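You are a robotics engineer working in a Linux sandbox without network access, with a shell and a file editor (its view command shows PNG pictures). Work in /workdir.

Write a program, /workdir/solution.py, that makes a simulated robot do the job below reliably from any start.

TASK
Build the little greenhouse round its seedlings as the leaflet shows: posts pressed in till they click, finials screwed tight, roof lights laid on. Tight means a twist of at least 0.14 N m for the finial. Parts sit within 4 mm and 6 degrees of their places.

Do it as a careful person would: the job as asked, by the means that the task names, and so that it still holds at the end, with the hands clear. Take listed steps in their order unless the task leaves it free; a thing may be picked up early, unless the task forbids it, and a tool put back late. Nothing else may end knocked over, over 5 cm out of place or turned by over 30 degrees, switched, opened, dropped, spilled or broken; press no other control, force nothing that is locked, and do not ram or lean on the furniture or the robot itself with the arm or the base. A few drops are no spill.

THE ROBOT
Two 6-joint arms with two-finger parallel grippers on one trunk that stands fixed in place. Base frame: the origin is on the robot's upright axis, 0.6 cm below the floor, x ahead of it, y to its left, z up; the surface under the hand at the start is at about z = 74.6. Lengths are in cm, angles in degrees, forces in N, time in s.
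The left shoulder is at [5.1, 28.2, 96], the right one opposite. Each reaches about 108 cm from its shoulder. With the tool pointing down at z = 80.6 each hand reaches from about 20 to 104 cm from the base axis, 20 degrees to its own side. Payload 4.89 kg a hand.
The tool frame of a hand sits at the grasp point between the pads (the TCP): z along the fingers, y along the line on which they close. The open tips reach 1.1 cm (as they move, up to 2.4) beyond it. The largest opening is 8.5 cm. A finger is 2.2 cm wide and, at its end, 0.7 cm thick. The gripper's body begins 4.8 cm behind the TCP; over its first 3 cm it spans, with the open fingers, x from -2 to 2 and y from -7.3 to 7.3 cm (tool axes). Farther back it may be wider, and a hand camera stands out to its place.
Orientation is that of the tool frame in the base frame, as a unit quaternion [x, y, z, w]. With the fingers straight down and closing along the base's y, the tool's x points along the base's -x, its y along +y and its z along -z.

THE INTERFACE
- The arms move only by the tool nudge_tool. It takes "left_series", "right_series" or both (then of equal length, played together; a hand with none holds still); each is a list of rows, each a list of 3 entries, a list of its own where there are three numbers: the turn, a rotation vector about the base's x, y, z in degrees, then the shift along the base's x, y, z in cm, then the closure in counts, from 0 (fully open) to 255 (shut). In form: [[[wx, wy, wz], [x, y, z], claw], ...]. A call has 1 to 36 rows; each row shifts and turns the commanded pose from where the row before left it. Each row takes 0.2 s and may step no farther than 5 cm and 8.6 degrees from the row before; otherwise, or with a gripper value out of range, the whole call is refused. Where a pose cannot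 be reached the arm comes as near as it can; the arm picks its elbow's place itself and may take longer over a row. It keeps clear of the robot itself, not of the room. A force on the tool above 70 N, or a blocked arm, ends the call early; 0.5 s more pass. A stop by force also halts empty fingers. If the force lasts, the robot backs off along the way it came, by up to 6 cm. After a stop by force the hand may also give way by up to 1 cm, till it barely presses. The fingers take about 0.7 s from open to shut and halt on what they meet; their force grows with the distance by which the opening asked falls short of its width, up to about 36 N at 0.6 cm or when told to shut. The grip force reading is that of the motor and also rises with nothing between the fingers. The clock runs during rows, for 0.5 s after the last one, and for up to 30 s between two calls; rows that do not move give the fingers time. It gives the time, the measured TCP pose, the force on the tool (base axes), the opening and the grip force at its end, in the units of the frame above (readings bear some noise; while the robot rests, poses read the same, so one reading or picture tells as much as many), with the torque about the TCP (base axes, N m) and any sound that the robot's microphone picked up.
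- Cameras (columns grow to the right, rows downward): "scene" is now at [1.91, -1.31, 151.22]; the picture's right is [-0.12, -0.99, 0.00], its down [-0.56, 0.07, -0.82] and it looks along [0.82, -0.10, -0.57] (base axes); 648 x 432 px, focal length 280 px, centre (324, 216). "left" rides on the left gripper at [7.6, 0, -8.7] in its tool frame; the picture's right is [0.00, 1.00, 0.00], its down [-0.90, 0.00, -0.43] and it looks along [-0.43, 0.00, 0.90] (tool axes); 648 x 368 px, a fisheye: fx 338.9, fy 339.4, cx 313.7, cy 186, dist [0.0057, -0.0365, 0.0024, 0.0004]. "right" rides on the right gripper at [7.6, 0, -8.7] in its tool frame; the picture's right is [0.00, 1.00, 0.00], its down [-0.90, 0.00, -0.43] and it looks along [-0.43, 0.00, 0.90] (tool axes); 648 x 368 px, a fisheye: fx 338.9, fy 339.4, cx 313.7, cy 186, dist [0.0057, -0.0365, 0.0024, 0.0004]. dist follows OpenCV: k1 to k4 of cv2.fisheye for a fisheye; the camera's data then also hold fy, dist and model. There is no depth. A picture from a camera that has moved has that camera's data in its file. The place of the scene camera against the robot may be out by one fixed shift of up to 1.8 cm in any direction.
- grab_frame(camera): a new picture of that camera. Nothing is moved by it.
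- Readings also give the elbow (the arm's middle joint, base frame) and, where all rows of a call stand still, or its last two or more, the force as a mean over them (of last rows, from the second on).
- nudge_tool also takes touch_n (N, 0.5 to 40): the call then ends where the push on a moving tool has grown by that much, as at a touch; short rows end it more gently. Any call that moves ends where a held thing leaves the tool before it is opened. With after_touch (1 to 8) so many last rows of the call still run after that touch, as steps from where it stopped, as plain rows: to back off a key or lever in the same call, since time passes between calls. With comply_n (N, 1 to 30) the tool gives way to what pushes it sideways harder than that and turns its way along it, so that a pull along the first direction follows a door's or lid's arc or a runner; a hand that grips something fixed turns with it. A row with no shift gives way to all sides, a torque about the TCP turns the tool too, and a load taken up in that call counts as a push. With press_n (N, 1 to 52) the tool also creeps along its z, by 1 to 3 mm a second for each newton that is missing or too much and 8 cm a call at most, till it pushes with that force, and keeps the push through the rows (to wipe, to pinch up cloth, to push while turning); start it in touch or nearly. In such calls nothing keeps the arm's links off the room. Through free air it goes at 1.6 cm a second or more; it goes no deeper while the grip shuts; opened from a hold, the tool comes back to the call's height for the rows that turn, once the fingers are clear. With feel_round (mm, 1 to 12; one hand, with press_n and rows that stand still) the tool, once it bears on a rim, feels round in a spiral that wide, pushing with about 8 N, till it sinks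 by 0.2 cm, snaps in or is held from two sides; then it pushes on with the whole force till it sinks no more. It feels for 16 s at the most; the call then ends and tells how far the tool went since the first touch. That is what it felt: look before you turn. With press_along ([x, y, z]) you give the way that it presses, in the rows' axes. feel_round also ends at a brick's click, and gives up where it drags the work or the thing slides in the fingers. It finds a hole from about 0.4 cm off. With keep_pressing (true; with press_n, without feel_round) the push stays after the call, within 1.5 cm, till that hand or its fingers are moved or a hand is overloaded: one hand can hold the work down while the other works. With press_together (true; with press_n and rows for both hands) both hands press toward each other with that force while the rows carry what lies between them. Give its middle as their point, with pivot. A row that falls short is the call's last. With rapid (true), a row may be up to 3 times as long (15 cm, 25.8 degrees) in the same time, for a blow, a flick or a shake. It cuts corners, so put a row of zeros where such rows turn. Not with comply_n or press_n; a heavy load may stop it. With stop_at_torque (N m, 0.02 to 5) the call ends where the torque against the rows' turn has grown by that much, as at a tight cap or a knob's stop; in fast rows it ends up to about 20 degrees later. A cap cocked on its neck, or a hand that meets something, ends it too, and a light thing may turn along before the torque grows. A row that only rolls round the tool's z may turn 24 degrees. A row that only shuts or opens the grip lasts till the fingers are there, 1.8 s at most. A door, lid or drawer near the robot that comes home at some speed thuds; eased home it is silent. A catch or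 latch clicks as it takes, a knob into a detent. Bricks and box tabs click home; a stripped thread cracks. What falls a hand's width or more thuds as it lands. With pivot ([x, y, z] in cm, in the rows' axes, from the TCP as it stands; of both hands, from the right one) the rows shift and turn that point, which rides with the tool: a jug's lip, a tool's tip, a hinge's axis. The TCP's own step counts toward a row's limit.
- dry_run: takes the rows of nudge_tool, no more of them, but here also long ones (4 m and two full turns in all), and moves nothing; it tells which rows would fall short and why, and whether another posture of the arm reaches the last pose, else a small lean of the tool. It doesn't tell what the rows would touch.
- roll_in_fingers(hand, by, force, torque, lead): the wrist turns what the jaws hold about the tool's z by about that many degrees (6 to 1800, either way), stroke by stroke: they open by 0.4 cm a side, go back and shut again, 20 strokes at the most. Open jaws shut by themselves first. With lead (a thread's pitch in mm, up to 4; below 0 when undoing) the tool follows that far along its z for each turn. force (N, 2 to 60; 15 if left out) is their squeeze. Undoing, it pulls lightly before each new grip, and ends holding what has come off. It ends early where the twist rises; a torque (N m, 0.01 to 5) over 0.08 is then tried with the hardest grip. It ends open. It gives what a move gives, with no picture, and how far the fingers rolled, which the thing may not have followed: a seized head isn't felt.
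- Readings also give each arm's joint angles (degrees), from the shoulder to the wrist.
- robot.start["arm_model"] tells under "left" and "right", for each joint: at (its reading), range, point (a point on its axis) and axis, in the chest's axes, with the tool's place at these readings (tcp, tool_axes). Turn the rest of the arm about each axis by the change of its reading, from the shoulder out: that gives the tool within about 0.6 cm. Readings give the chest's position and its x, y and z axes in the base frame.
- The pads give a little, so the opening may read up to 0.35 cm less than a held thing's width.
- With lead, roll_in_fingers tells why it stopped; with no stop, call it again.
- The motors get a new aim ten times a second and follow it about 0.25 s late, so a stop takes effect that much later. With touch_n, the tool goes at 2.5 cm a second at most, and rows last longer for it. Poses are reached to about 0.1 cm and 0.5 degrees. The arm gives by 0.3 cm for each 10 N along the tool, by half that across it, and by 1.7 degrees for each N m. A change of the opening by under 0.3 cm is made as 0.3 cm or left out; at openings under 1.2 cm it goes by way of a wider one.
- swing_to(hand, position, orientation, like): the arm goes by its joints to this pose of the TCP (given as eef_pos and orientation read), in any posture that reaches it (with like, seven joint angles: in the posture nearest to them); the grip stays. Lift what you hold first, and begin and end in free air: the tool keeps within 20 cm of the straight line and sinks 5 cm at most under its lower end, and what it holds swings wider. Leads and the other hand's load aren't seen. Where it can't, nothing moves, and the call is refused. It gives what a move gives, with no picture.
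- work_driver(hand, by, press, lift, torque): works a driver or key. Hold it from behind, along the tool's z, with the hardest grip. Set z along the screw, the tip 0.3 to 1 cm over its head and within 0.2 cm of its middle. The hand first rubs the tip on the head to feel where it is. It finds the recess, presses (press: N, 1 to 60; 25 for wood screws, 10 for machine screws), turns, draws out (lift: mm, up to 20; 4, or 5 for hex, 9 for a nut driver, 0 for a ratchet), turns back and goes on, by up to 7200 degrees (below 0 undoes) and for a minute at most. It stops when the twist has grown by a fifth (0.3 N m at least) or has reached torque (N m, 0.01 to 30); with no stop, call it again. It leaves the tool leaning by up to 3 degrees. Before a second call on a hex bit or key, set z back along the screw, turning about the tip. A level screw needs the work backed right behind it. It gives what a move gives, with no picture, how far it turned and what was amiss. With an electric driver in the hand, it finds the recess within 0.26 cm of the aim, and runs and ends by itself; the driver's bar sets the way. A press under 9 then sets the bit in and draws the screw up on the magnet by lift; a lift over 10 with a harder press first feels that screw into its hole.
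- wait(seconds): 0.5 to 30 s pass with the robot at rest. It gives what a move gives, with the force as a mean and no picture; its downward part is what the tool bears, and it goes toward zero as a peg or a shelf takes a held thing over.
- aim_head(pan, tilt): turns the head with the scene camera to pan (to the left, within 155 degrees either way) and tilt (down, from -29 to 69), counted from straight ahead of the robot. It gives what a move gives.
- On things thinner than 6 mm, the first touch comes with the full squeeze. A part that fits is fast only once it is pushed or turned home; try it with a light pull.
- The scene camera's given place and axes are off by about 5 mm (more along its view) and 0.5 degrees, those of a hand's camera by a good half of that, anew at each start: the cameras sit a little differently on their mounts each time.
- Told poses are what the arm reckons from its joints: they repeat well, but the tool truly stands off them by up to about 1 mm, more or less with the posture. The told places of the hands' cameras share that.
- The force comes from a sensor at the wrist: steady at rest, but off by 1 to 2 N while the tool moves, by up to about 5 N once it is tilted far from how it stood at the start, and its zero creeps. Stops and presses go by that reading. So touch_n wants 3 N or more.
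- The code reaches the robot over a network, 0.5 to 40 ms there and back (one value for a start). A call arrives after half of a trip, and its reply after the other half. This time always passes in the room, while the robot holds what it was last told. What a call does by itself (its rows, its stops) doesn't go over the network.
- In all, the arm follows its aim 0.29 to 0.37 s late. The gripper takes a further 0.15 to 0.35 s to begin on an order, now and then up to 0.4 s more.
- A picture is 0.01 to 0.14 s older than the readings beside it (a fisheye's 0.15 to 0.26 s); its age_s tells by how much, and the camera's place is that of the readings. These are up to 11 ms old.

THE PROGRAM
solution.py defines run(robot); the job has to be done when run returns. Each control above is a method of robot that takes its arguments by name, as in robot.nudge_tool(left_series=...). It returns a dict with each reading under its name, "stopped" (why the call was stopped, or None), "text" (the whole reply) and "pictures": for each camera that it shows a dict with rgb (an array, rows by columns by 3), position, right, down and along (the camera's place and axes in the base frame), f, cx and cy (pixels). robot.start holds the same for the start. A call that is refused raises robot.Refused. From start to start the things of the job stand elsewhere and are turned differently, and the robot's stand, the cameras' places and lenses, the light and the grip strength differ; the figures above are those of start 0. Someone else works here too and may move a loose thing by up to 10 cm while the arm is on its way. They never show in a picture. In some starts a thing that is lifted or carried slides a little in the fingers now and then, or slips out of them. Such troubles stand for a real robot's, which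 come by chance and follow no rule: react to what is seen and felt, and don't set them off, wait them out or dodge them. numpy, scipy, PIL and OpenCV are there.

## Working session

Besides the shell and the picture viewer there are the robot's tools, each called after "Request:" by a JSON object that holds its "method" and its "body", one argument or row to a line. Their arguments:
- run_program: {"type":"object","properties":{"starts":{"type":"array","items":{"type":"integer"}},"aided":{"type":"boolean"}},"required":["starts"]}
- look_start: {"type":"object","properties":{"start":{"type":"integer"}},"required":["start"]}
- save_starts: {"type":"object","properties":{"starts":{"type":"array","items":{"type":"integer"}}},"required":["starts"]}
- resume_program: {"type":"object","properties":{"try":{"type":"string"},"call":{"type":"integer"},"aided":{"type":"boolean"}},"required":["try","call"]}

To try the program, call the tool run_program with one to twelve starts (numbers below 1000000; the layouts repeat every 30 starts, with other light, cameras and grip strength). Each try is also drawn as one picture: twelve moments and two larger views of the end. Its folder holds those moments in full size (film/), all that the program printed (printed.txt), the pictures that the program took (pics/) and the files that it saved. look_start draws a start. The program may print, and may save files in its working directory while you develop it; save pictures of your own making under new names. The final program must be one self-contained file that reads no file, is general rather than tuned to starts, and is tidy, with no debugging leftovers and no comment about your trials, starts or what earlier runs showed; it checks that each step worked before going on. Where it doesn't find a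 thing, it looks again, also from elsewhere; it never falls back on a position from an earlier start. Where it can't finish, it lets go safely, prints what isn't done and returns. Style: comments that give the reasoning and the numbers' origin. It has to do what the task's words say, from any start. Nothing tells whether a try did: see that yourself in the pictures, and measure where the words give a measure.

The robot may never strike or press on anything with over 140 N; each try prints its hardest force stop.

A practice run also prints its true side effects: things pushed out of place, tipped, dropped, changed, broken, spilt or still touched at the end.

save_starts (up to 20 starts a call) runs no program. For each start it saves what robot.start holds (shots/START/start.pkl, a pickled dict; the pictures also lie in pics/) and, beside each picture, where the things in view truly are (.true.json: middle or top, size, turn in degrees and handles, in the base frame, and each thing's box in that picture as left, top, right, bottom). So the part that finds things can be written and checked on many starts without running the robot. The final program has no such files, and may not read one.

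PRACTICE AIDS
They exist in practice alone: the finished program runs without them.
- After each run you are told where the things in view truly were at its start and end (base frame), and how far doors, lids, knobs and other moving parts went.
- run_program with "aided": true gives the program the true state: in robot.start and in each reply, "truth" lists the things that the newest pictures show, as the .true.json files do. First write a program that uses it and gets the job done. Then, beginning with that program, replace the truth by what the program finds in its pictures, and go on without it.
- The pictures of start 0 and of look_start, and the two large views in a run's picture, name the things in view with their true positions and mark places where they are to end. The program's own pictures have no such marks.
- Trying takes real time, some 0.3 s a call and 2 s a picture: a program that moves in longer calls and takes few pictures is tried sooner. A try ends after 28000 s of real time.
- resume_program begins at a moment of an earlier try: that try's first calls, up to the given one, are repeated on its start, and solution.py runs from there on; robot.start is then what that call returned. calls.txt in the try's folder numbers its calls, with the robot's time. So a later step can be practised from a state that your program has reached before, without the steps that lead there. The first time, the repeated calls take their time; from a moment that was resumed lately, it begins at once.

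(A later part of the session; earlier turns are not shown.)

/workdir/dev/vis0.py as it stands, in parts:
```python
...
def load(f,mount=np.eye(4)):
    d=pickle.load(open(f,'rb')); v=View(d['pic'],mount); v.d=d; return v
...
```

```bash
cd /workdir && ls && ls dev runs && cat dev/base2.py
```

```text
dev
pics
runs
shots
solution.py
start0
view
dev:
base0.py
base1.py
base2.py
crop.py
kin0.py
m1.py
m2.py
m3.py
m4.py
mL0.npy
mR0.npy
mont.py
truth.py
vis0.py

runs:
002_start1
003_start0
004_start0
005_start0
006_start0
007_start1
007_start10
007_start11
007_start13
007_start16
007_start17
007_start2
007_start4
007_start7
007_start8
import numpy as np, cv2, pickle, time, math
from scipy.spatial.transform import Rotation as Rot
CAM_AT=np.array([7.68,0,-8.6])
SIDE={'left':1,'right':-1}
def tool(yaw=0,tilt=0,lean=0):
    # tilt>0: fingers lean away from the camera side (forward at yaw 0)
    return (Rot.from_euler('ZYX',[yaw,-tilt,lean],degrees=True)*Rot.from_quat([0,1,0,0])).as_matrix()
def wrist(hand,p,z):
    s=SIDE[hand]
    W=np.asarray(p)-24.2*z-np.array([6,42*s,96.])
    phi=math.atan2(W[1],W[0])+s*math.asin(min(1,13.4/math.hypot(W[0],W[1])))
    e=np.array([math.cos(phi),math.sin(phi),0]); n=np.array([-e[1],e[0],0])
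    a=np.cross(z,n); a/=np.linalg.norm(a)
    V=W-10*a
    return math.hypot(V@e,V[2]),-a
def ik(hand,p,R):
    L,x0=wrist(hand,p,R[:,2])
    return L,math.degrees(math.atan2(np.cross(x0,R[:,0])@R[:,2],x0@R[:,0]))
def frame(hand,p,z,roll):
    z=z/np.linalg.norm(z); x0=wrist(hand,p,z)[1]
    x=x0*math.cos(math.radians(roll))+np.cross(z,x0)*math.sin(math.radians(roll))
    return np.column_stack([x,np.cross(z,x),z])
class Bot:
    def __init__(s,robot):
        s.r=robot; s.last=robot.start; s.claw={'left':0,'right':0}; s.n=0
        if 'left_eef_pos' not in s.last: s.last=robot.wait(seconds=.5)
        s.cmd={h:s.pose(h) for h in SIDE}
    def pose(s,h):
        return np.array(s.last[h+'_eef_pos']),Rot.from_quat(s.last[h+'_orientation']).as_matrix()
    def say(s,h,tag=''):
        l=s.last
        extra=[x for x in l['text'].split('\n') if not x.startswith(('left_','right_','chest','head','time','left joints','right joints'))]
        print(tag,'t',l['time'],'p',l[h+'_eef_pos'],'e',(s.pose(h)[0]-s.cmd[h][0]).round(2),Rot.from_matrix(s.pose(h)[1]@s.cmd[h][1].T).as_rotvec(degrees=True).round(1),'F',l[h+'_force'],'T',l[h+'_wrist_torque'],'w',l[h+'_width'],'g',l[h+'_gripper_force'],[e.replace('the force on the tool changed by as much as was asked; the commanded pose now lies on the row\'s line, as far along as the tool got','touch') for e in extra] or '')
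    def rows(s,h,rows,**k):
        for i in range(0,len(rows),36):
            s.last=s.r.nudge_tool(**{h+'_series':rows[i:i+36]},**k)
            if s.last['stopped'] or 'press_n' in k or 'comply_n' in k:
                s.cmd[h]=s.pose(h); break
            for w,d,c in rows[i:i+36]: s.cmd[h]=(s.cmd[h][0]+d,Rot.from_rotvec(w,degrees=True).as_matrix()@s.cmd[h][1])
        return s.last
    def rel(s,h,d,n=1,w=(0,0,0),**k):
        return s.rows(h,[[list(np.array(w)/n),list(np.array(d)/n),s.claw[h]]]*n,**k)
    def path(s,h,way,step=4,still=0,**k):
        p0,R0=s.cmd[h]; rows=[]
        for p,R in way:
            R=R0 if R is None else R; p=np.array(p,float)
            r0=ik(h,p0,R0)[1]; L,r1=ik(h,p,R)
            if L>81.3 or abs(r1)>173: print('UNREACHABLE',h,p,L,r1); raise ValueError
            ang=math.degrees(math.acos(min(1,R0[:,2]@R[:,2])))
            n=int(max(1,np.ceil(np.linalg.norm(p-p0)/step)))
            while True:
                ps=[p0+(p-p0)*i/n for i in range(n+1)]
                Rs=[frame(h,ps[i],R0[:,2]+(R[:,2]-R0[:,2])*i/n,r0+(r1-r0)*i/n) for i in range(n+1)]
                ws=[Rot.from_matrix(Rs[i+1]@Rs[i].T).as_rotvec(degrees=True) for i in range(n)]
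                m=max(np.linalg.norm(w) for w in ws)
                if m<8.4 and abs(r1-r0)/n<20: break
                n+=1
            rows+=[[list(ws[i]),list(ps[i+1]-ps[i]),s.claw[h]] for i in range(n)]
            p0,R0=p,R
        rows+=[[[0,0,0],[0,0,0],s.claw[h]]]*still
        r=s.rows(h,rows,**k)
        if r['stopped']: s.say(h,'STOPPED')
        return r
    def move(s,h,p,R=None,**k): return s.path(h,[(p,R)],**k)
    def over(s,h,p,R,z=96,**k):
        p0,R0=s.cmd[h]
        return s.path(h,[([p0[0],p0[1],max(z,p0[2])],R0),([p[0],p[1],max(z,p[2])],R),(p,R)],**k)
    def grip(s,h,c):
        s.claw[h]=int(c); return s.rows(h,[[[0,0,0],[0,0,0],int(c)]])
    def look(s,h,target,dist,yaw=0,tilt=0,name=None,lean=0,off=0,z=None):
        R=tool(yaw,tilt,lean); a=math.radians(25.4+off)
        p=np.array(target)-R@np.array([-math.sin(a),0,math.cos(a)])*dist-R@CAM_AT
        try:
            if z is None: s.move(h,p,R,still=1)
            else: s.over(h,p,R,z,still=1)
        except ValueError: return
        e=s.pose(h)[0]-p
        if np.abs(e).max()>.1: print(name,'off',e.round(2))
        return s.snap(h,name)
    def snap(s,h,name=None):
        r=s.r.grab_frame(camera=h)
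        pic=r['pictures'][h]
        if name:
            pickle.dump(dict(pic=pic,hand=h,truth=r.get('truth'),last={k:v for k,v in s.last.items() if k!='pictures'}),open(name+'.pkl','wb'))
        s.lastpic=r
        return pic

    def exact(s,h,p,R):
        for i in range(2):
            q,Q=s.pose(h); d=np.array(p)-q; w=Rot.from_matrix(R@Q.T).as_rotvec(degrees=True)
            if np.linalg.norm(d)<.05 and np.linalg.norm(w)<.2: break
            s.rel(h,d,1,w)
        s.cmd[h]=(np.array(p,float),R)
    def hover(s,h,p,R,z):
        s.over(h,p,R,z); s.exact(h,p,R)
    def width(s,h,w): return s.grip(h,round(255*(1-w/8.5)))
def house(x,y,z): return np.array([76.44-y,-8.07+x,74.55+z])
```

```bash
cd /workdir && cat dev/vis0.py && cat dev/kin0.py && cat solution.py | tail -40 && cat dev/mont.py dev/crop.py dev/truth.py
```

```text
import numpy as np, cv2, pickle, math
from scipy.spatial.transform import Rotation as Rot
from PIL import Image
def pose(t=(0,0,0),yaw=0,rv=None):
    T=np.eye(4); T[:3,3]=t
    T[:3,:3]=Rot.from_rotvec(np.radians([0,0,yaw] if rv is None else rv)).as_matrix(); return T
def apply(T,P): return np.asarray(P)@T[:3,:3].T+T[:3,3]
inv=np.linalg.inv
class View:
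    def __init__(s,pic,mount=np.eye(4)):
        s.rgb=pic['rgb']; s.told=np.eye(4)
        s.told[:3,:3]=Rot.from_matrix(np.column_stack([pic['right'],pic['down'],pic['along']])).as_matrix(); s.told[:3,3]=pic['position']
        s.T=s.told@mount
        s.f=np.array([pic['f'],pic['fy']]); s.c=np.array([pic['cx'],pic['cy']]); s.k=np.array(pic['dist'])
        s.im=cv2.GaussianBlur(s.rgb.astype(np.float32),(0,0),.7)
    def pix(s,C):
        r=np.hypot(C[...,0],C[...,1])+1e-9; th=np.arctan2(r,C[...,2]); t2=th*th; k=s.k
        d=th*(1+t2*(k[0]+t2*(k[1]+t2*(k[2]+t2*k[3]))))
        return C[...,:2]*(d/r)[...,None]*s.f+s.c
    def project(s,P): return s.pix(apply(inv(s.T),P))
    def rays(s,uv):
        m=(np.asarray(uv,float)-s.c)/s.f; d=np.hypot(m[...,0],m[...,1])+1e-9; th=d.copy(); k=s.k
        for _ in range(8):
            t2=th*th; th=d/(1+t2*(k[0]+t2*(k[1]+t2*(k[2]+t2*k[3]))))
        return np.concatenate([m*(np.sin(th)/d)[...,None],np.cos(th)[...,None]],-1)@s.T[:3,:3].T
    def ortho(s,T,xr,yr,res):
        X,Y=np.meshgrid(np.arange(xr[0],xr[1],res),np.arange(yr[1],yr[0],-res))
        uv=s.project(apply(T,np.stack([X,Y,0*X],-1))).astype(np.float32)
        return cv2.remap(s.rgb,uv[...,0],uv[...,1],cv2.INTER_CUBIC)
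def grid(im,xr,yr,res,st=1,gam=.7):
    im=(255*(im/255.)**gam).astype(np.uint8); o=im.copy()
    for x in np.arange(np.ceil(xr[0]/st)*st,xr[1],st):
        u=int(round((x-xr[0])/res)); cv2.line(o,(u,0),(u,9999),(255,255,255),1)
    for y in np.arange(np.ceil(yr[0]/st)*st,yr[1],st):
        u=int(round((yr[1]-y)/res)); cv2.line(o,(0,u),(9999,u),(255,255,255),1)
    o=cv2.addWeighted(o,.3,im,.7,0)
    for x in np.arange(np.ceil(xr[0]),xr[1],1): cv2.putText(o,'%d'%x,(int((x-xr[0])/res)+1,10),0,.35,(255,255,0))
    for y in np.arange(np.ceil(yr[0]),yr[1],1): cv2.putText(o,'%d'%y,(1,int((yr[1]-y)/res)-1),0,.35,(255,255,0))
    return o
def load(f,mount=np.eye(4)):
    d=pickle.load(open(f,'rb')); v=View(d['pic'],mount); v.d=d; return v
def seg(a,b,n,m=.15):
    a,b=np.array(a,float),np.array(b,float); t=np.linspace(m,1-m,n)[:,None]
    return np.hstack([a+(b-a)*t,np.tile((b-a)/np.linalg.norm(b-a),(n,1))])
def poly(P,n,m=.2): return np.vstack([seg(P[i],P[(i+1)%len(P)],n,m) for i in range(len(P))])
def rect(cx,cy,a,b,z,n,m=.2): return poly([(cx-a,cy-b,z),(cx+a,cy-b,z),(cx+a,cy+b,z),(cx-a,cy+b,z)],n,m)
def circ(cx,cy,r,z,n):
    a=np.arange(n)*2*np.pi/n; return np.stack([cx+r*np.cos(a),cy+r*np.sin(a),z+0*a,-np.sin(a),np.cos(a),0*a],1)
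def search(v,chan,C,Tn,sign,reach):
    uv=v.pix(C); t=v.pix(C+.01*Tn)-uv; t/=np.linalg.norm(t,axis=1)[:,None]+1e-12
    n=np.stack([-t[:,1],t[:,0]],1)   # outward for ccw-from-above
    s=np.arange(-reach-1.5,reach+1.6,.5)
    q=(uv[:,None]+n[:,None]*s[None,:,None]).astype(np.float32)
    pr=sum(cv2.remap(chan,q[...,0]+np.float32(k)*t[:,0:1].astype(np.float32),q[...,1]+np.float32(k)*t[:,1:2].astype(np.float32),cv2.INTER_LINEAR,borderMode=cv2.BORDER_REPLICATE) for k in(-1,0,1))/3
    g=pr[:,4:]-pr[:,:-4]; s=s[2:-2]
    g=np.where(sign[:,None]==0,np.abs(g),g*sign[:,None])
    i=np.argmax((g*np.exp(-.5*(s/reach)**2))[:,1:-1]*((g[:,1:-1]>=g[:,:-2])&(g[:,1:-1]>=g[:,2:])),1)+1; r=np.arange(len(i))
    a,b,c=g[r,i-1],g[r,i],g[r,i+1]
    d=s[i]+.25*(a-c)/np.minimum(a-2*b+c,-1e-6)
    ok=(b>=a)&(b>=c)&(uv[:,0]>4)&(uv[:,0]<600)&(uv[:,1]>3)&(uv[:,1]<364)&((uv[:,1]<228)|(np.abs(uv[:,0]-315)<105))
    return uv+n*d[:,None],n,np.where(ok,b,0)
def fit(views,fn,x0,sig,chan,thr,reaches=(8,5,3,2)):
    """fn(x,i)-> (E in camera frame (N,6), sign)"""
    x=np.array(x0,float); sig=np.array(sig,float); ch=[chan(v) for v in views]
    for reach in reaches:
        O=[]
        for i,v in enumerate(views):
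            E,sg=fn(x,i); q,n,g=search(v,ch[i],E[:,:3],E[:,3:],sg,reach); O.append((q,n,g>thr))
        def res(x): return np.concatenate([((v.pix(fn(x,i)[0][k,:3])-q[k])*n[k]).sum(1) for i,(v,(q,n,k)) in enumerate(zip(views,O))])
        r=res(x); J=np.stack([(res(x+1e-4*e)-r)/1e-4 for e in np.eye(len(x))],1); dx=0*x
        for sc in (1,.6,.4,.25,.25,.25):
            w=1/(1+((r+J@dx)/(reach*sc))**2)
            H=J.T@(J*w[:,None])+np.diag(1/sig**2)
            dx=-np.linalg.solve(H,J.T@(w*r)+(x-x0)/sig**2)
        x+=dx
    r=res(x)
    return x,np.sqrt(np.diag(inv(H))),np.median(np.abs(r))*1.48,len(r),O
def tocam(T,E): return np.hstack([apply(T,E[:,:3]),E[:,3:]@T[:3,:3].T])
def lum(v): return v.im.mean(2)
def save(ims,cols,f='view/m.png'):
    H=max(i.shape[0] for i in ims);W=max(i.shape[1] for i in ims)
    ims=[np.pad(i,((0,H-i.shape[0]),(0,W-i.shape[1]),(0,0))) for i in ims]
    while len(ims)%cols: ims.append(ims[0]*0)
    Image.fromarray(np.vstack([np.hstack(ims[i:i+cols]) for i in range(0,len(ims),cols)])).save(f)
np.set_printoptions(precision=3,suppress=True,linewidth=200)
import numpy as np, math
from scipy.spatial.transform import Rotation as Rot
SIDE={'left':1,'right':-1}
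def ik(hand,p,R):
    """returns (stretch, q1, shoulder, elbow, wrist1, wrist2, roll)"""
    s=SIDE[hand]; z=R[:,2]
    W=np.asarray(p)-24.2*z-np.array([6,42*s,96.])
    d=math.hypot(W[0],W[1])
    phi=math.atan2(W[1],W[0])+s*math.asin(min(1,13.4/d))
    e=np.array([math.cos(phi),math.sin(phi),0]); n=np.array([-e[1],e[0],0])
    a=np.cross(z,n); a/=np.linalg.norm(a)
    V=W-10*a
    r,h=V@e,V[2]; L=math.hypot(r,h)
    c=(L*L-42.5**2-39.2**2)/(2*42.5*39.2)
    el=math.acos(max(-1,min(1,c)))
    sh=math.atan2(r,h)-math.atan2(39.2*math.sin(el),42.5+39.2*math.cos(el))
    w1=sh+el+math.atan2(a[2],a@e)
    w2=math.acos(-s*(z@n)*-1) 
    roll=math.atan2(np.cross(-a,R[:,0])@z,-a@R[:,0])
    return L,-s*math.degrees(phi),math.degrees(sh),math.degrees(el),math.degrees(w1),math.degrees(w2),math.degrees(roll)
if __name__=='__main__':
    import pickle,glob,json
    for f in sorted(glob.glob('runs/003_start0/*.pkl'))[:12]:
        d=pickle.load(open(f,'rb'))['last']
        for h in SIDE:
            print(h,np.round(ik(h,d[h+'_eef_pos'],Rot.from_quat(d[h+'_orientation']).as_matrix()),1),d[h+'_joint angles'])
    def tool(yaw,tilt,lean):
        return (Rot.from_euler('ZYX',[yaw,tilt,lean],degrees=True)*Rot.from_quat([0,1,0,0])).as_matrix()
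    for s in range(20):
        T=[t for c in ('scene','left','right') for t in json.load(open(f'shots/{s}/pics/000_{c}.true.json'))['things']]
        P=sorted({tuple(t['centre'])+(t['yaw'],) for t in T if t['name']=='long pane'})
        pl=[t for t in T if 'plinth' in t['name']][0]
        o=[]
        for x,y,z,yaw in P:
          for h in SIDE:
            best=min((ik(h,[x,y,z+5.5],tool(yaw,t,0))[0],t) for t in range(-40,41,5))
            o.append('%s %.0f/%.0f@%d'%(h[0],ik(h,[x,y,z+5.5],tool(yaw,0,0))[0],*best))
        c=pl['centre']
        print(s,' | '.join(o),' plinth',[round(ik(h,[c[0],c[1],c[2]+15],tool(0,0,0))[0]) for h in SIDE],pl['yaw'])
    def look(s,h,target,dist,yaw=0,tilt=0,name=None,lean=0,off=0,z=None):
        R=tool(yaw,tilt,lean); a=math.radians(25.4+off)
        p=np.array(target)-R@np.array([-math.sin(a),0,math.cos(a)])*dist-R@CAM_AT
        try:
            if z is None: s.move(h,p,R,still=1)
            else: s.over(h,p,R,z,still=1)
        except ValueError: return
        e=s.pose(h)[0]-p
        if np.abs(e).max()>.1: print(name,'off',e.round(2))
        return s.snap(h,name)
    def snap(s,h,name=None):
        r=s.r.grab_frame(camera=h)
        pic=r['pictures'][h]
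        if name:
            pickle.dump(dict(pic=pic,hand=h,truth=r.get('truth'),last={k:v for k,v in s.last.items() if k!='pictures'}),open(name+'.pkl','wb'))
        s.lastpic=r
        return pic

    def exact(s,h,p,R):
        for i in range(2):
            q,Q=s.pose(h); d=np.array(p)-q; w=Rot.from_matrix(R@Q.T).as_rotvec(degrees=True)
            if np.linalg.norm(d)<.05 and np.linalg.norm(w)<.2: break
            s.rel(h,d,1,w)
        s.cmd[h]=(np.array(p,float),R)
    def hover(s,h,p,R,z):
        s.over(h,p,R,z); s.exact(h,p,R)
    def width(s,h,w): return s.grip(h,round(255*(1-w/8.5)))
def house(x,y,z): return np.array([76.44-y,-8.07+x,74.55+z])
def run(robot):
    b=Bot(robot); t0=time.time()
    for i,(x,yl,yr,z,tilt) in enumerate([(60,40,-48,110,0),(60,14,-20,110,0),(84,14,-20,110,8),(86,40,-48,110,8)]):
        S={}
        for h,y in (('left',yl),('right',yr)):
            p0,R0=b.cmd[h]; p=np.array([x,y,z]); R=tool(0,tilt)
            S[h+'_series']=[[list(Rot.from_matrix(R@R0.T).as_rotvec(degrees=True)/9),list((p-p0)/9),0]]*9+[[[0,0,0],[0,0,0],0]]
            b.cmd[h]=(p,R)
        b.last=robot.nudge_tool(**S)
        if b.last['stopped']: print(b.last['stopped'])
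        for h in SIDE: b.snap(h,f'S{i}{h[0]}')
    print('real',time.time()-t0)
import sys,pickle,numpy as np,cv2
from PIL import Image
# mont.py out cols scale files...
out,cols,sc=sys.argv[1],int(sys.argv[2]),float(sys.argv[3])
ims=[]
for f in sys.argv[4:]:
    im=pickle.load(open(f,'rb'))['pic']['rgb'] if f.endswith('pkl') else np.array(Image.open(f).convert('RGB'))
    im=cv2.resize(np.ascontiguousarray(im),None,fx=sc,fy=sc,interpolation=cv2.INTER_CUBIC if sc>1 else cv2.INTER_AREA)
    cv2.putText(im,f.split('/')[-1][:-4],(3,14),0,.5,(255,255,0),1)
    ims.append(im)
H=max(i.shape[0] for i in ims);W=max(i.shape[1] for i in ims)
ims=[np.pad(i,((0,H-i.shape[0]),(0,W-i.shape[1]),(0,0))) for i in ims]
while len(ims)%cols: ims.append(ims[0]*0)
Image.fromarray(np.vstack([np.hstack(ims[i:i+cols]) for i in range(0,len(ims),cols)])).save(out)
import sys,pickle,numpy as np,cv2
from PIL import Image
# crop.py out cols W H  file:x0,y0,scale ...
out,cols,W,H=sys.argv[1],*map(int,sys.argv[2:5])
ims=[]
for a in sys.argv[5:]:
    f,c=a.split(':'); x,y,s=map(float,c.split(','))
    im=pickle.load(open(f,'rb'))['pic']['rgb'] if f.endswith('pkl') else np.array(Image.open(f).convert('RGB'))
    im=(255*(im/255.)**.75).astype(np.uint8)
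    im=cv2.warpAffine(im,np.array([[s,0,W/2-x*s],[0,s,H/2-y*s]]),(W,H),flags=cv2.INTER_CUBIC)
    cv2.putText(im,a.split('/')[-1],(3,14),0,.5,(255,255,0),1); ims.append(im)
while len(ims)%cols: ims.append(ims[0]*0)
Image.fromarray(np.vstack([np.hstack(ims[i:i+cols]) for i in range(0,len(ims),cols)])).save(out)
import json,glob,sys
for s in range(20):
    seen={}
    for c in ('scene','right','left'):
        for t in json.load(open(f'shots/{s}/pics/000_{c}.true.json'))['things']:
            seen[(t['name'],tuple(t['centre']))]=t
    print('==',s)
    o={}
    for k,t in sorted(seen.items()):
        o.setdefault(t['name'],[]).append('(%.0f,%.0f,%.1f|%d)'%(*t['centre'],t['yaw']))
    print('; '.join(k+' '+' '.join(v) for k,v in o.items()))
    if s==19:
        pass
sizes={}
for f in glob.glob('shots/*/pics/*.true.json'):
    for t in json.load(open(f))['things']:
        sizes.setdefault(t['name'],set()).add((tuple(t['size']),t['tilt'],tuple(k for k in t if k not in('name','centre','size','yaw','tilt','foot_top_z','box'))))
print(sizes)
```

View /workdir/runs/007_start16/film.png

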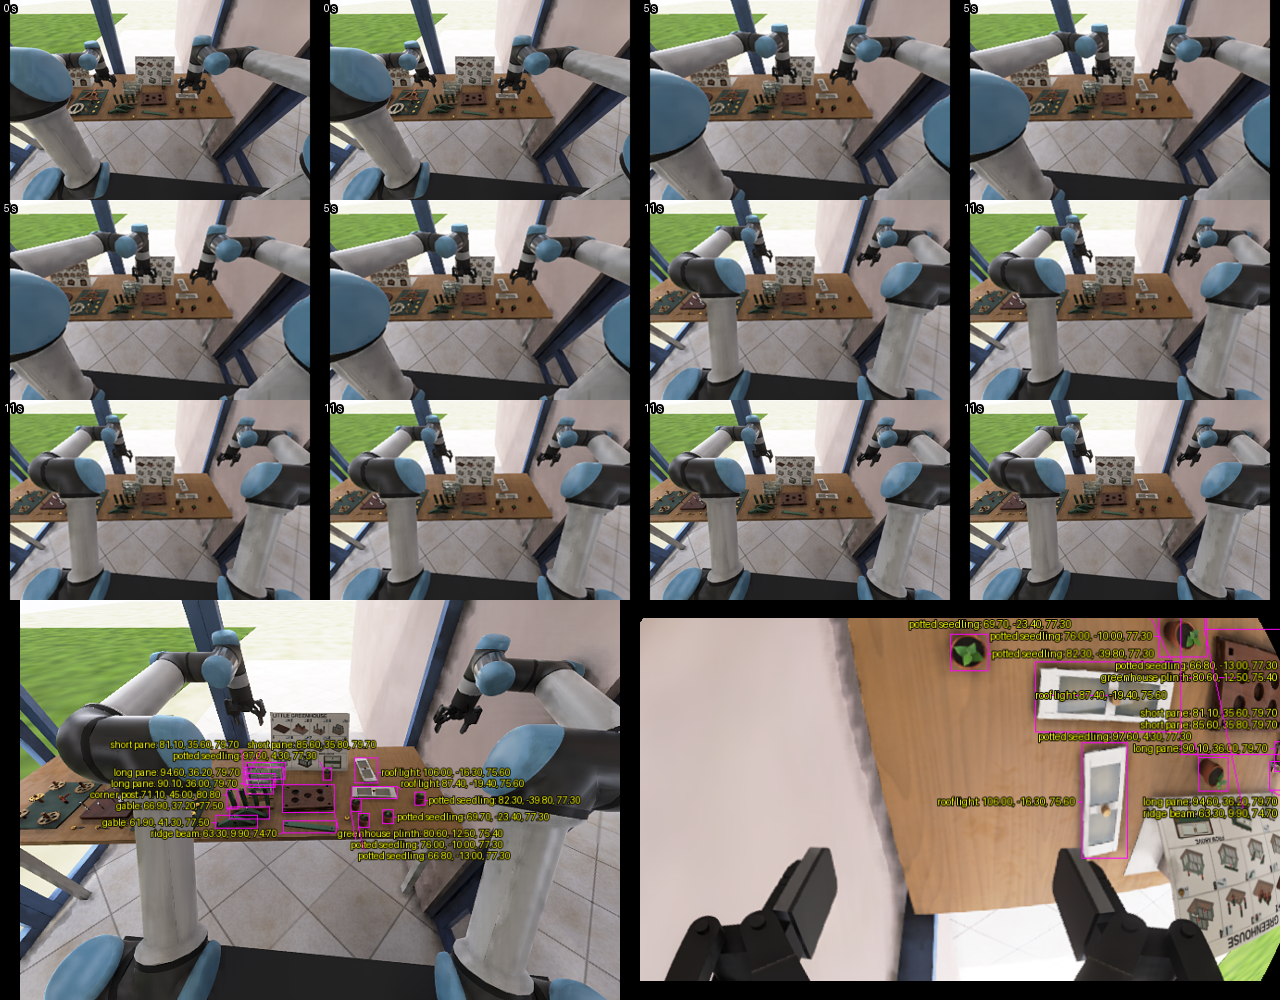

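```bash
cd /workdir && cat runs/007_start16/printed.txt | head; cat runs/007_start16/calls.txt; python -c "
import pickle
for i in range(4):
    d=pickle.load(open(f'runs/007_start16/S{i}r.pkl','rb'))['last']
    print({k:v for k,v in d.items() if k.startswith('right')})
"; python dev/mont.py view/m.png 2 1 runs/007_start16/S{0,1,2,3}{r,l}.pkl
```

```text
stopped in row 10 (right hand): the arm was blocked (forearm on something outside); the commanded pose is now the measured one
real 15.772870302200317
1 2.7 s nudge_tool
2 2.7 s grab_frame
3 2.8 s grab_frame
4 5.5 s nudge_tool
5 5.5 s grab_frame
6 5.6 s grab_frame
7 8.3 s nudge_tool
8 8.3 s grab_frame
9 8.3 s grab_frame
10 10.7 s nudge_tool
11 10.7 s grab_frame
12 10.8 s grab_frame
{'right_eef_pos': [59.96, -48.03, 109.94], 'right_orientation': [0.0, 1.0, 0.001, 0.001], 'right_force': [-0.5, 0.9, -0.2], 'right_wrist_torque': [-0.13, -0.06, -0.01], 'right_width': 8.52, 'right_gripper_force': 0.0, 'right_joint angles': [-20.7, 4.9, 0.0, 91.3, 96.2, 89.9, -20.8], 'right_elbow': [9.59, -42.6, 138.29], "right joints allow a turn about the tool's z of": [190.0, -150.0]}
{'right_eef_pos': [59.94, -20.0, 109.97], 'right_orientation': [0.0, 1.0, 0.001, 0.001], 'right_force': [-0.1, -0.8, 0.1], 'right_wrist_torque': [0.12, -0.03, 0.0], 'right_width': 8.52, 'right_gripper_force': 0.0, 'right_joint angles': [8.9, 10.3, 0.0, 85.0, 95.4, 90.0, 8.8], 'right_elbow': [13.39, -40.1, 137.81], "right joints allow a turn about the tool's z of": [160.0, -180.0]}
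{'right_eef_pos': [83.98, -20.07, 109.96], 'right_orientation': [-0.001, 0.998, -0.002, 0.07], 'right_force': [-0.1, 0.4, 1.1], 'right_wrist_torque': [-0.06, 0.0, -0.01], 'right_width': 8.52, 'right_gripper_force': 0.1, 'right_joint angles': [6.5, 40.8, 0.0, 42.8, 91.5, 91.1, 6.4], 'right_elbow': [33.49, -38.1, 128.18], "right joints allow a turn about the tool's z of": [160.0, -180.0]}
{'right_eef_pos': [85.52, -42.23, 109.98], 'right_orientation': [-0.002, 0.998, -0.001, 0.07], 'right_force': [-0.3, 0.4, 0.4], 'right_wrist_torque': [-0.05, -0.03, -0.01], 'right_width': 8.52, 'right_gripper_force': 0.0, 'right_joint angles': [-10.4, 37.6, 0.0, 48.1, 93.7, 88.6, -10.5], 'right_elbow': [31.71, -45.99, 129.71], "right joints allow a turn about the tool's z of": [180.0, -160.0]}
```

View /workdir/view/m.png

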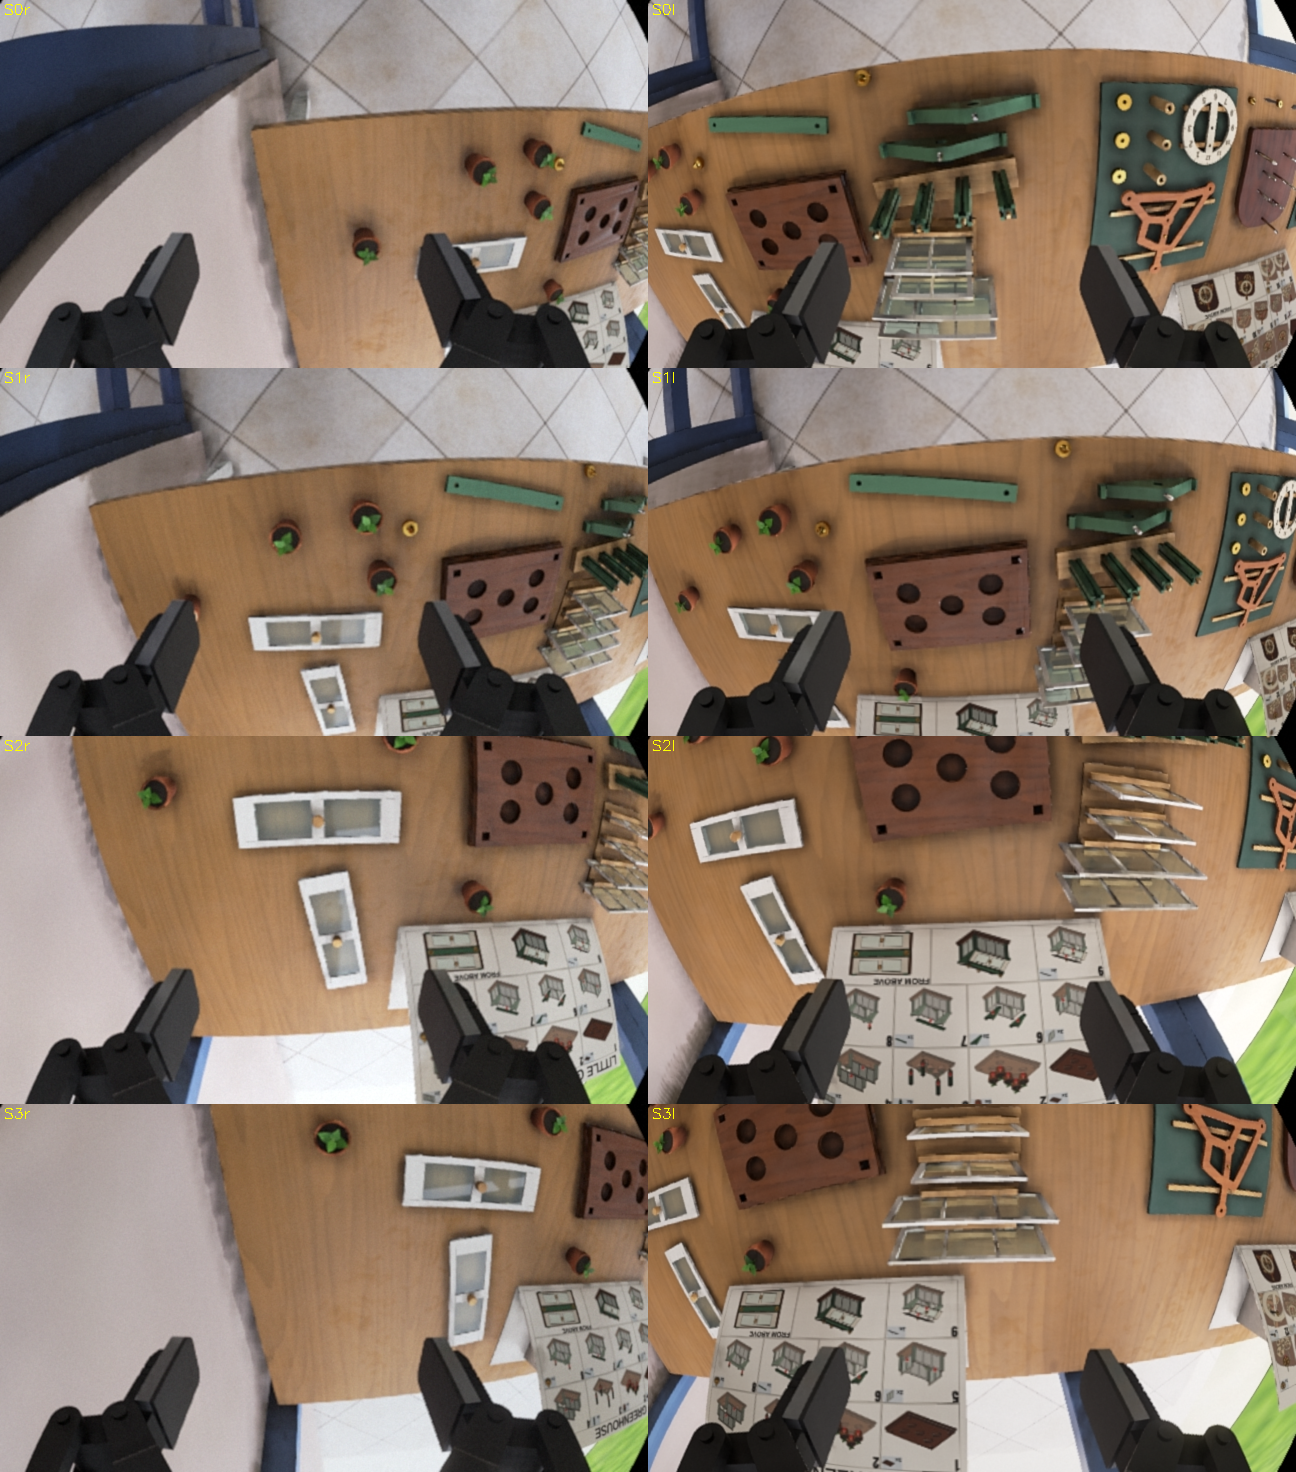

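```bash
cd /workdir
ls runs/003_start0/*.pkl runs/004_start0/*.pkl runs/005_start0/*.pkl runs/006_start0/*.pkl | sed 's/runs\///; s/_start0//; s/.pkl//' | tr '\n' ' '; python -c "
import pickle
s=pickle.load(open('shots/0/start.pkl','rb'))
print(s.keys()); print(s['pictures']['left'].keys())
for j in s['arm_model']['left']['joints'] if 'joints' in s['arm_model']['left'] else [s['arm_model']['left']]: print(j)
"
```

```text
003/beam 003/gable 003/gable2 003/leaf 003/leaf00 003/leaf01 003/leaf02 003/leaf10 003/leaf11 003/leaf12 003/leaf20 003/leaf21 003/leaf22 003/panes 003/panes2 003/plinth 003/plinth2 003/posts 003/posts2 003/pot 003/roof 003/roof2 004/Lg0 004/Lg1 004/Lg2 004/Lg3 004/Lq0 004/Lq1 004/Lq2 004/Lq3 004/Lq4 004/Lq5 004/Lw0 004/Lw1 004/Lw2 004/Lw3 004/Lw4 004/Rb0 004/Rb1 004/Rf0 004/Rf1 004/Rg0 004/Rg1 004/Rg2 004/Rp0 004/Rp1 004/Rp2 004/Rp3 004/Rp4 004/Rp5 004/Rp6 004/Rpot0 004/Rpot1 004/Rr0 004/Rr1 004/Rr2 004/Rshut 005/Lh1 005/Lpost0 005/Lpost1 005/Lpost2 005/Lpost3 005/Lpostin0 005/Lpostin1 005/Lpostin2 005/Lpostin3 005/Lside0 005/Lside1 005/Rh0 005/Rlight 005/Rpot 005/Rside0 006/Lbeam_a 006/Lgab_a 006/Lgab_b 006/Lgab_c 006/Lgab_d 006/Lgab_e 006/Lgab_f 006/Lpane0a 006/Lpane0b 006/Lpane0c 006/Lpane0d 006/Lpane1a 006/Lpane1b 006/Lpane1c 006/Lpane1d dict_keys(['stopped', 'text', 'time', 'left_eef_pos', 'left_orientation', 'left_force', 'left_wrist_torque', 'left_width', 'left_gripper_force', 'left_joint angles', 'left_elbow', 'right_eef_pos', 'right_orientation', 'right_force', 'right_wrist_torque', 'right_width', 'right_gripper_force', 'right_joint angles', 'right_elbow', 'chest position', 'chest axes', 'head pan, tilt', 'pictures', 'arm_model'])
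dict_keys(['position', 'right', 'down', 'along', 'f', 'cx', 'cy', 'fy', 'dist', 'model', 'age_s', 'rgb'])
{'at': [3.6, -5.41, 0.0, 104.66, 99.24, 89.99, 3.62], 'range': [[-170.0, 170.0], [-95.0, 112.0], [0.0, 0.0], [2.0, 164.0], [-66.0, 273.0], [-170.0, 170.0], [-175.0, 175.0]], 'point': [[6.0, 42.0, 0.0], [5.13, 28.23, 0.0], [5.13, 28.23, 0.0], [1.96, 41.55, 42.31], [40.57, 39.12, 36.01], [39.78, 26.45, 36.01], [49.75, 25.82, 26.01]], 'axis': [[0.0, 0.0, -1.0], [0.0628, 0.998, 0.0], [0.0, 0.0, 0.0], [0.0628, 0.998, 0.0], [-0.0628, -0.998, 0.0], [0.998, -0.0628, -0.0002], [0.0002, 0.0001, 1.0]], 'slides': [False, False, False, False, False, False, False], 'tcp': [49.75, 25.82, 11.8], 'tool_axes': [[-1.0, -0.0004, 0.0002], [-0.0004, 1.0, -0.0001], [-0.0002, -0.0001, -1.0]]}
```

```bash
cd /workdir && python dev/mont.py view/m.png 2 1 runs/004_start0/{Lw0,Lw1,Lw3,Lq0,Lq2,Lq4}.pkl runs/005_start0/Lh1.pkl runs/006_start0/Lpane0b.pkl
```

```text
(no output)
```

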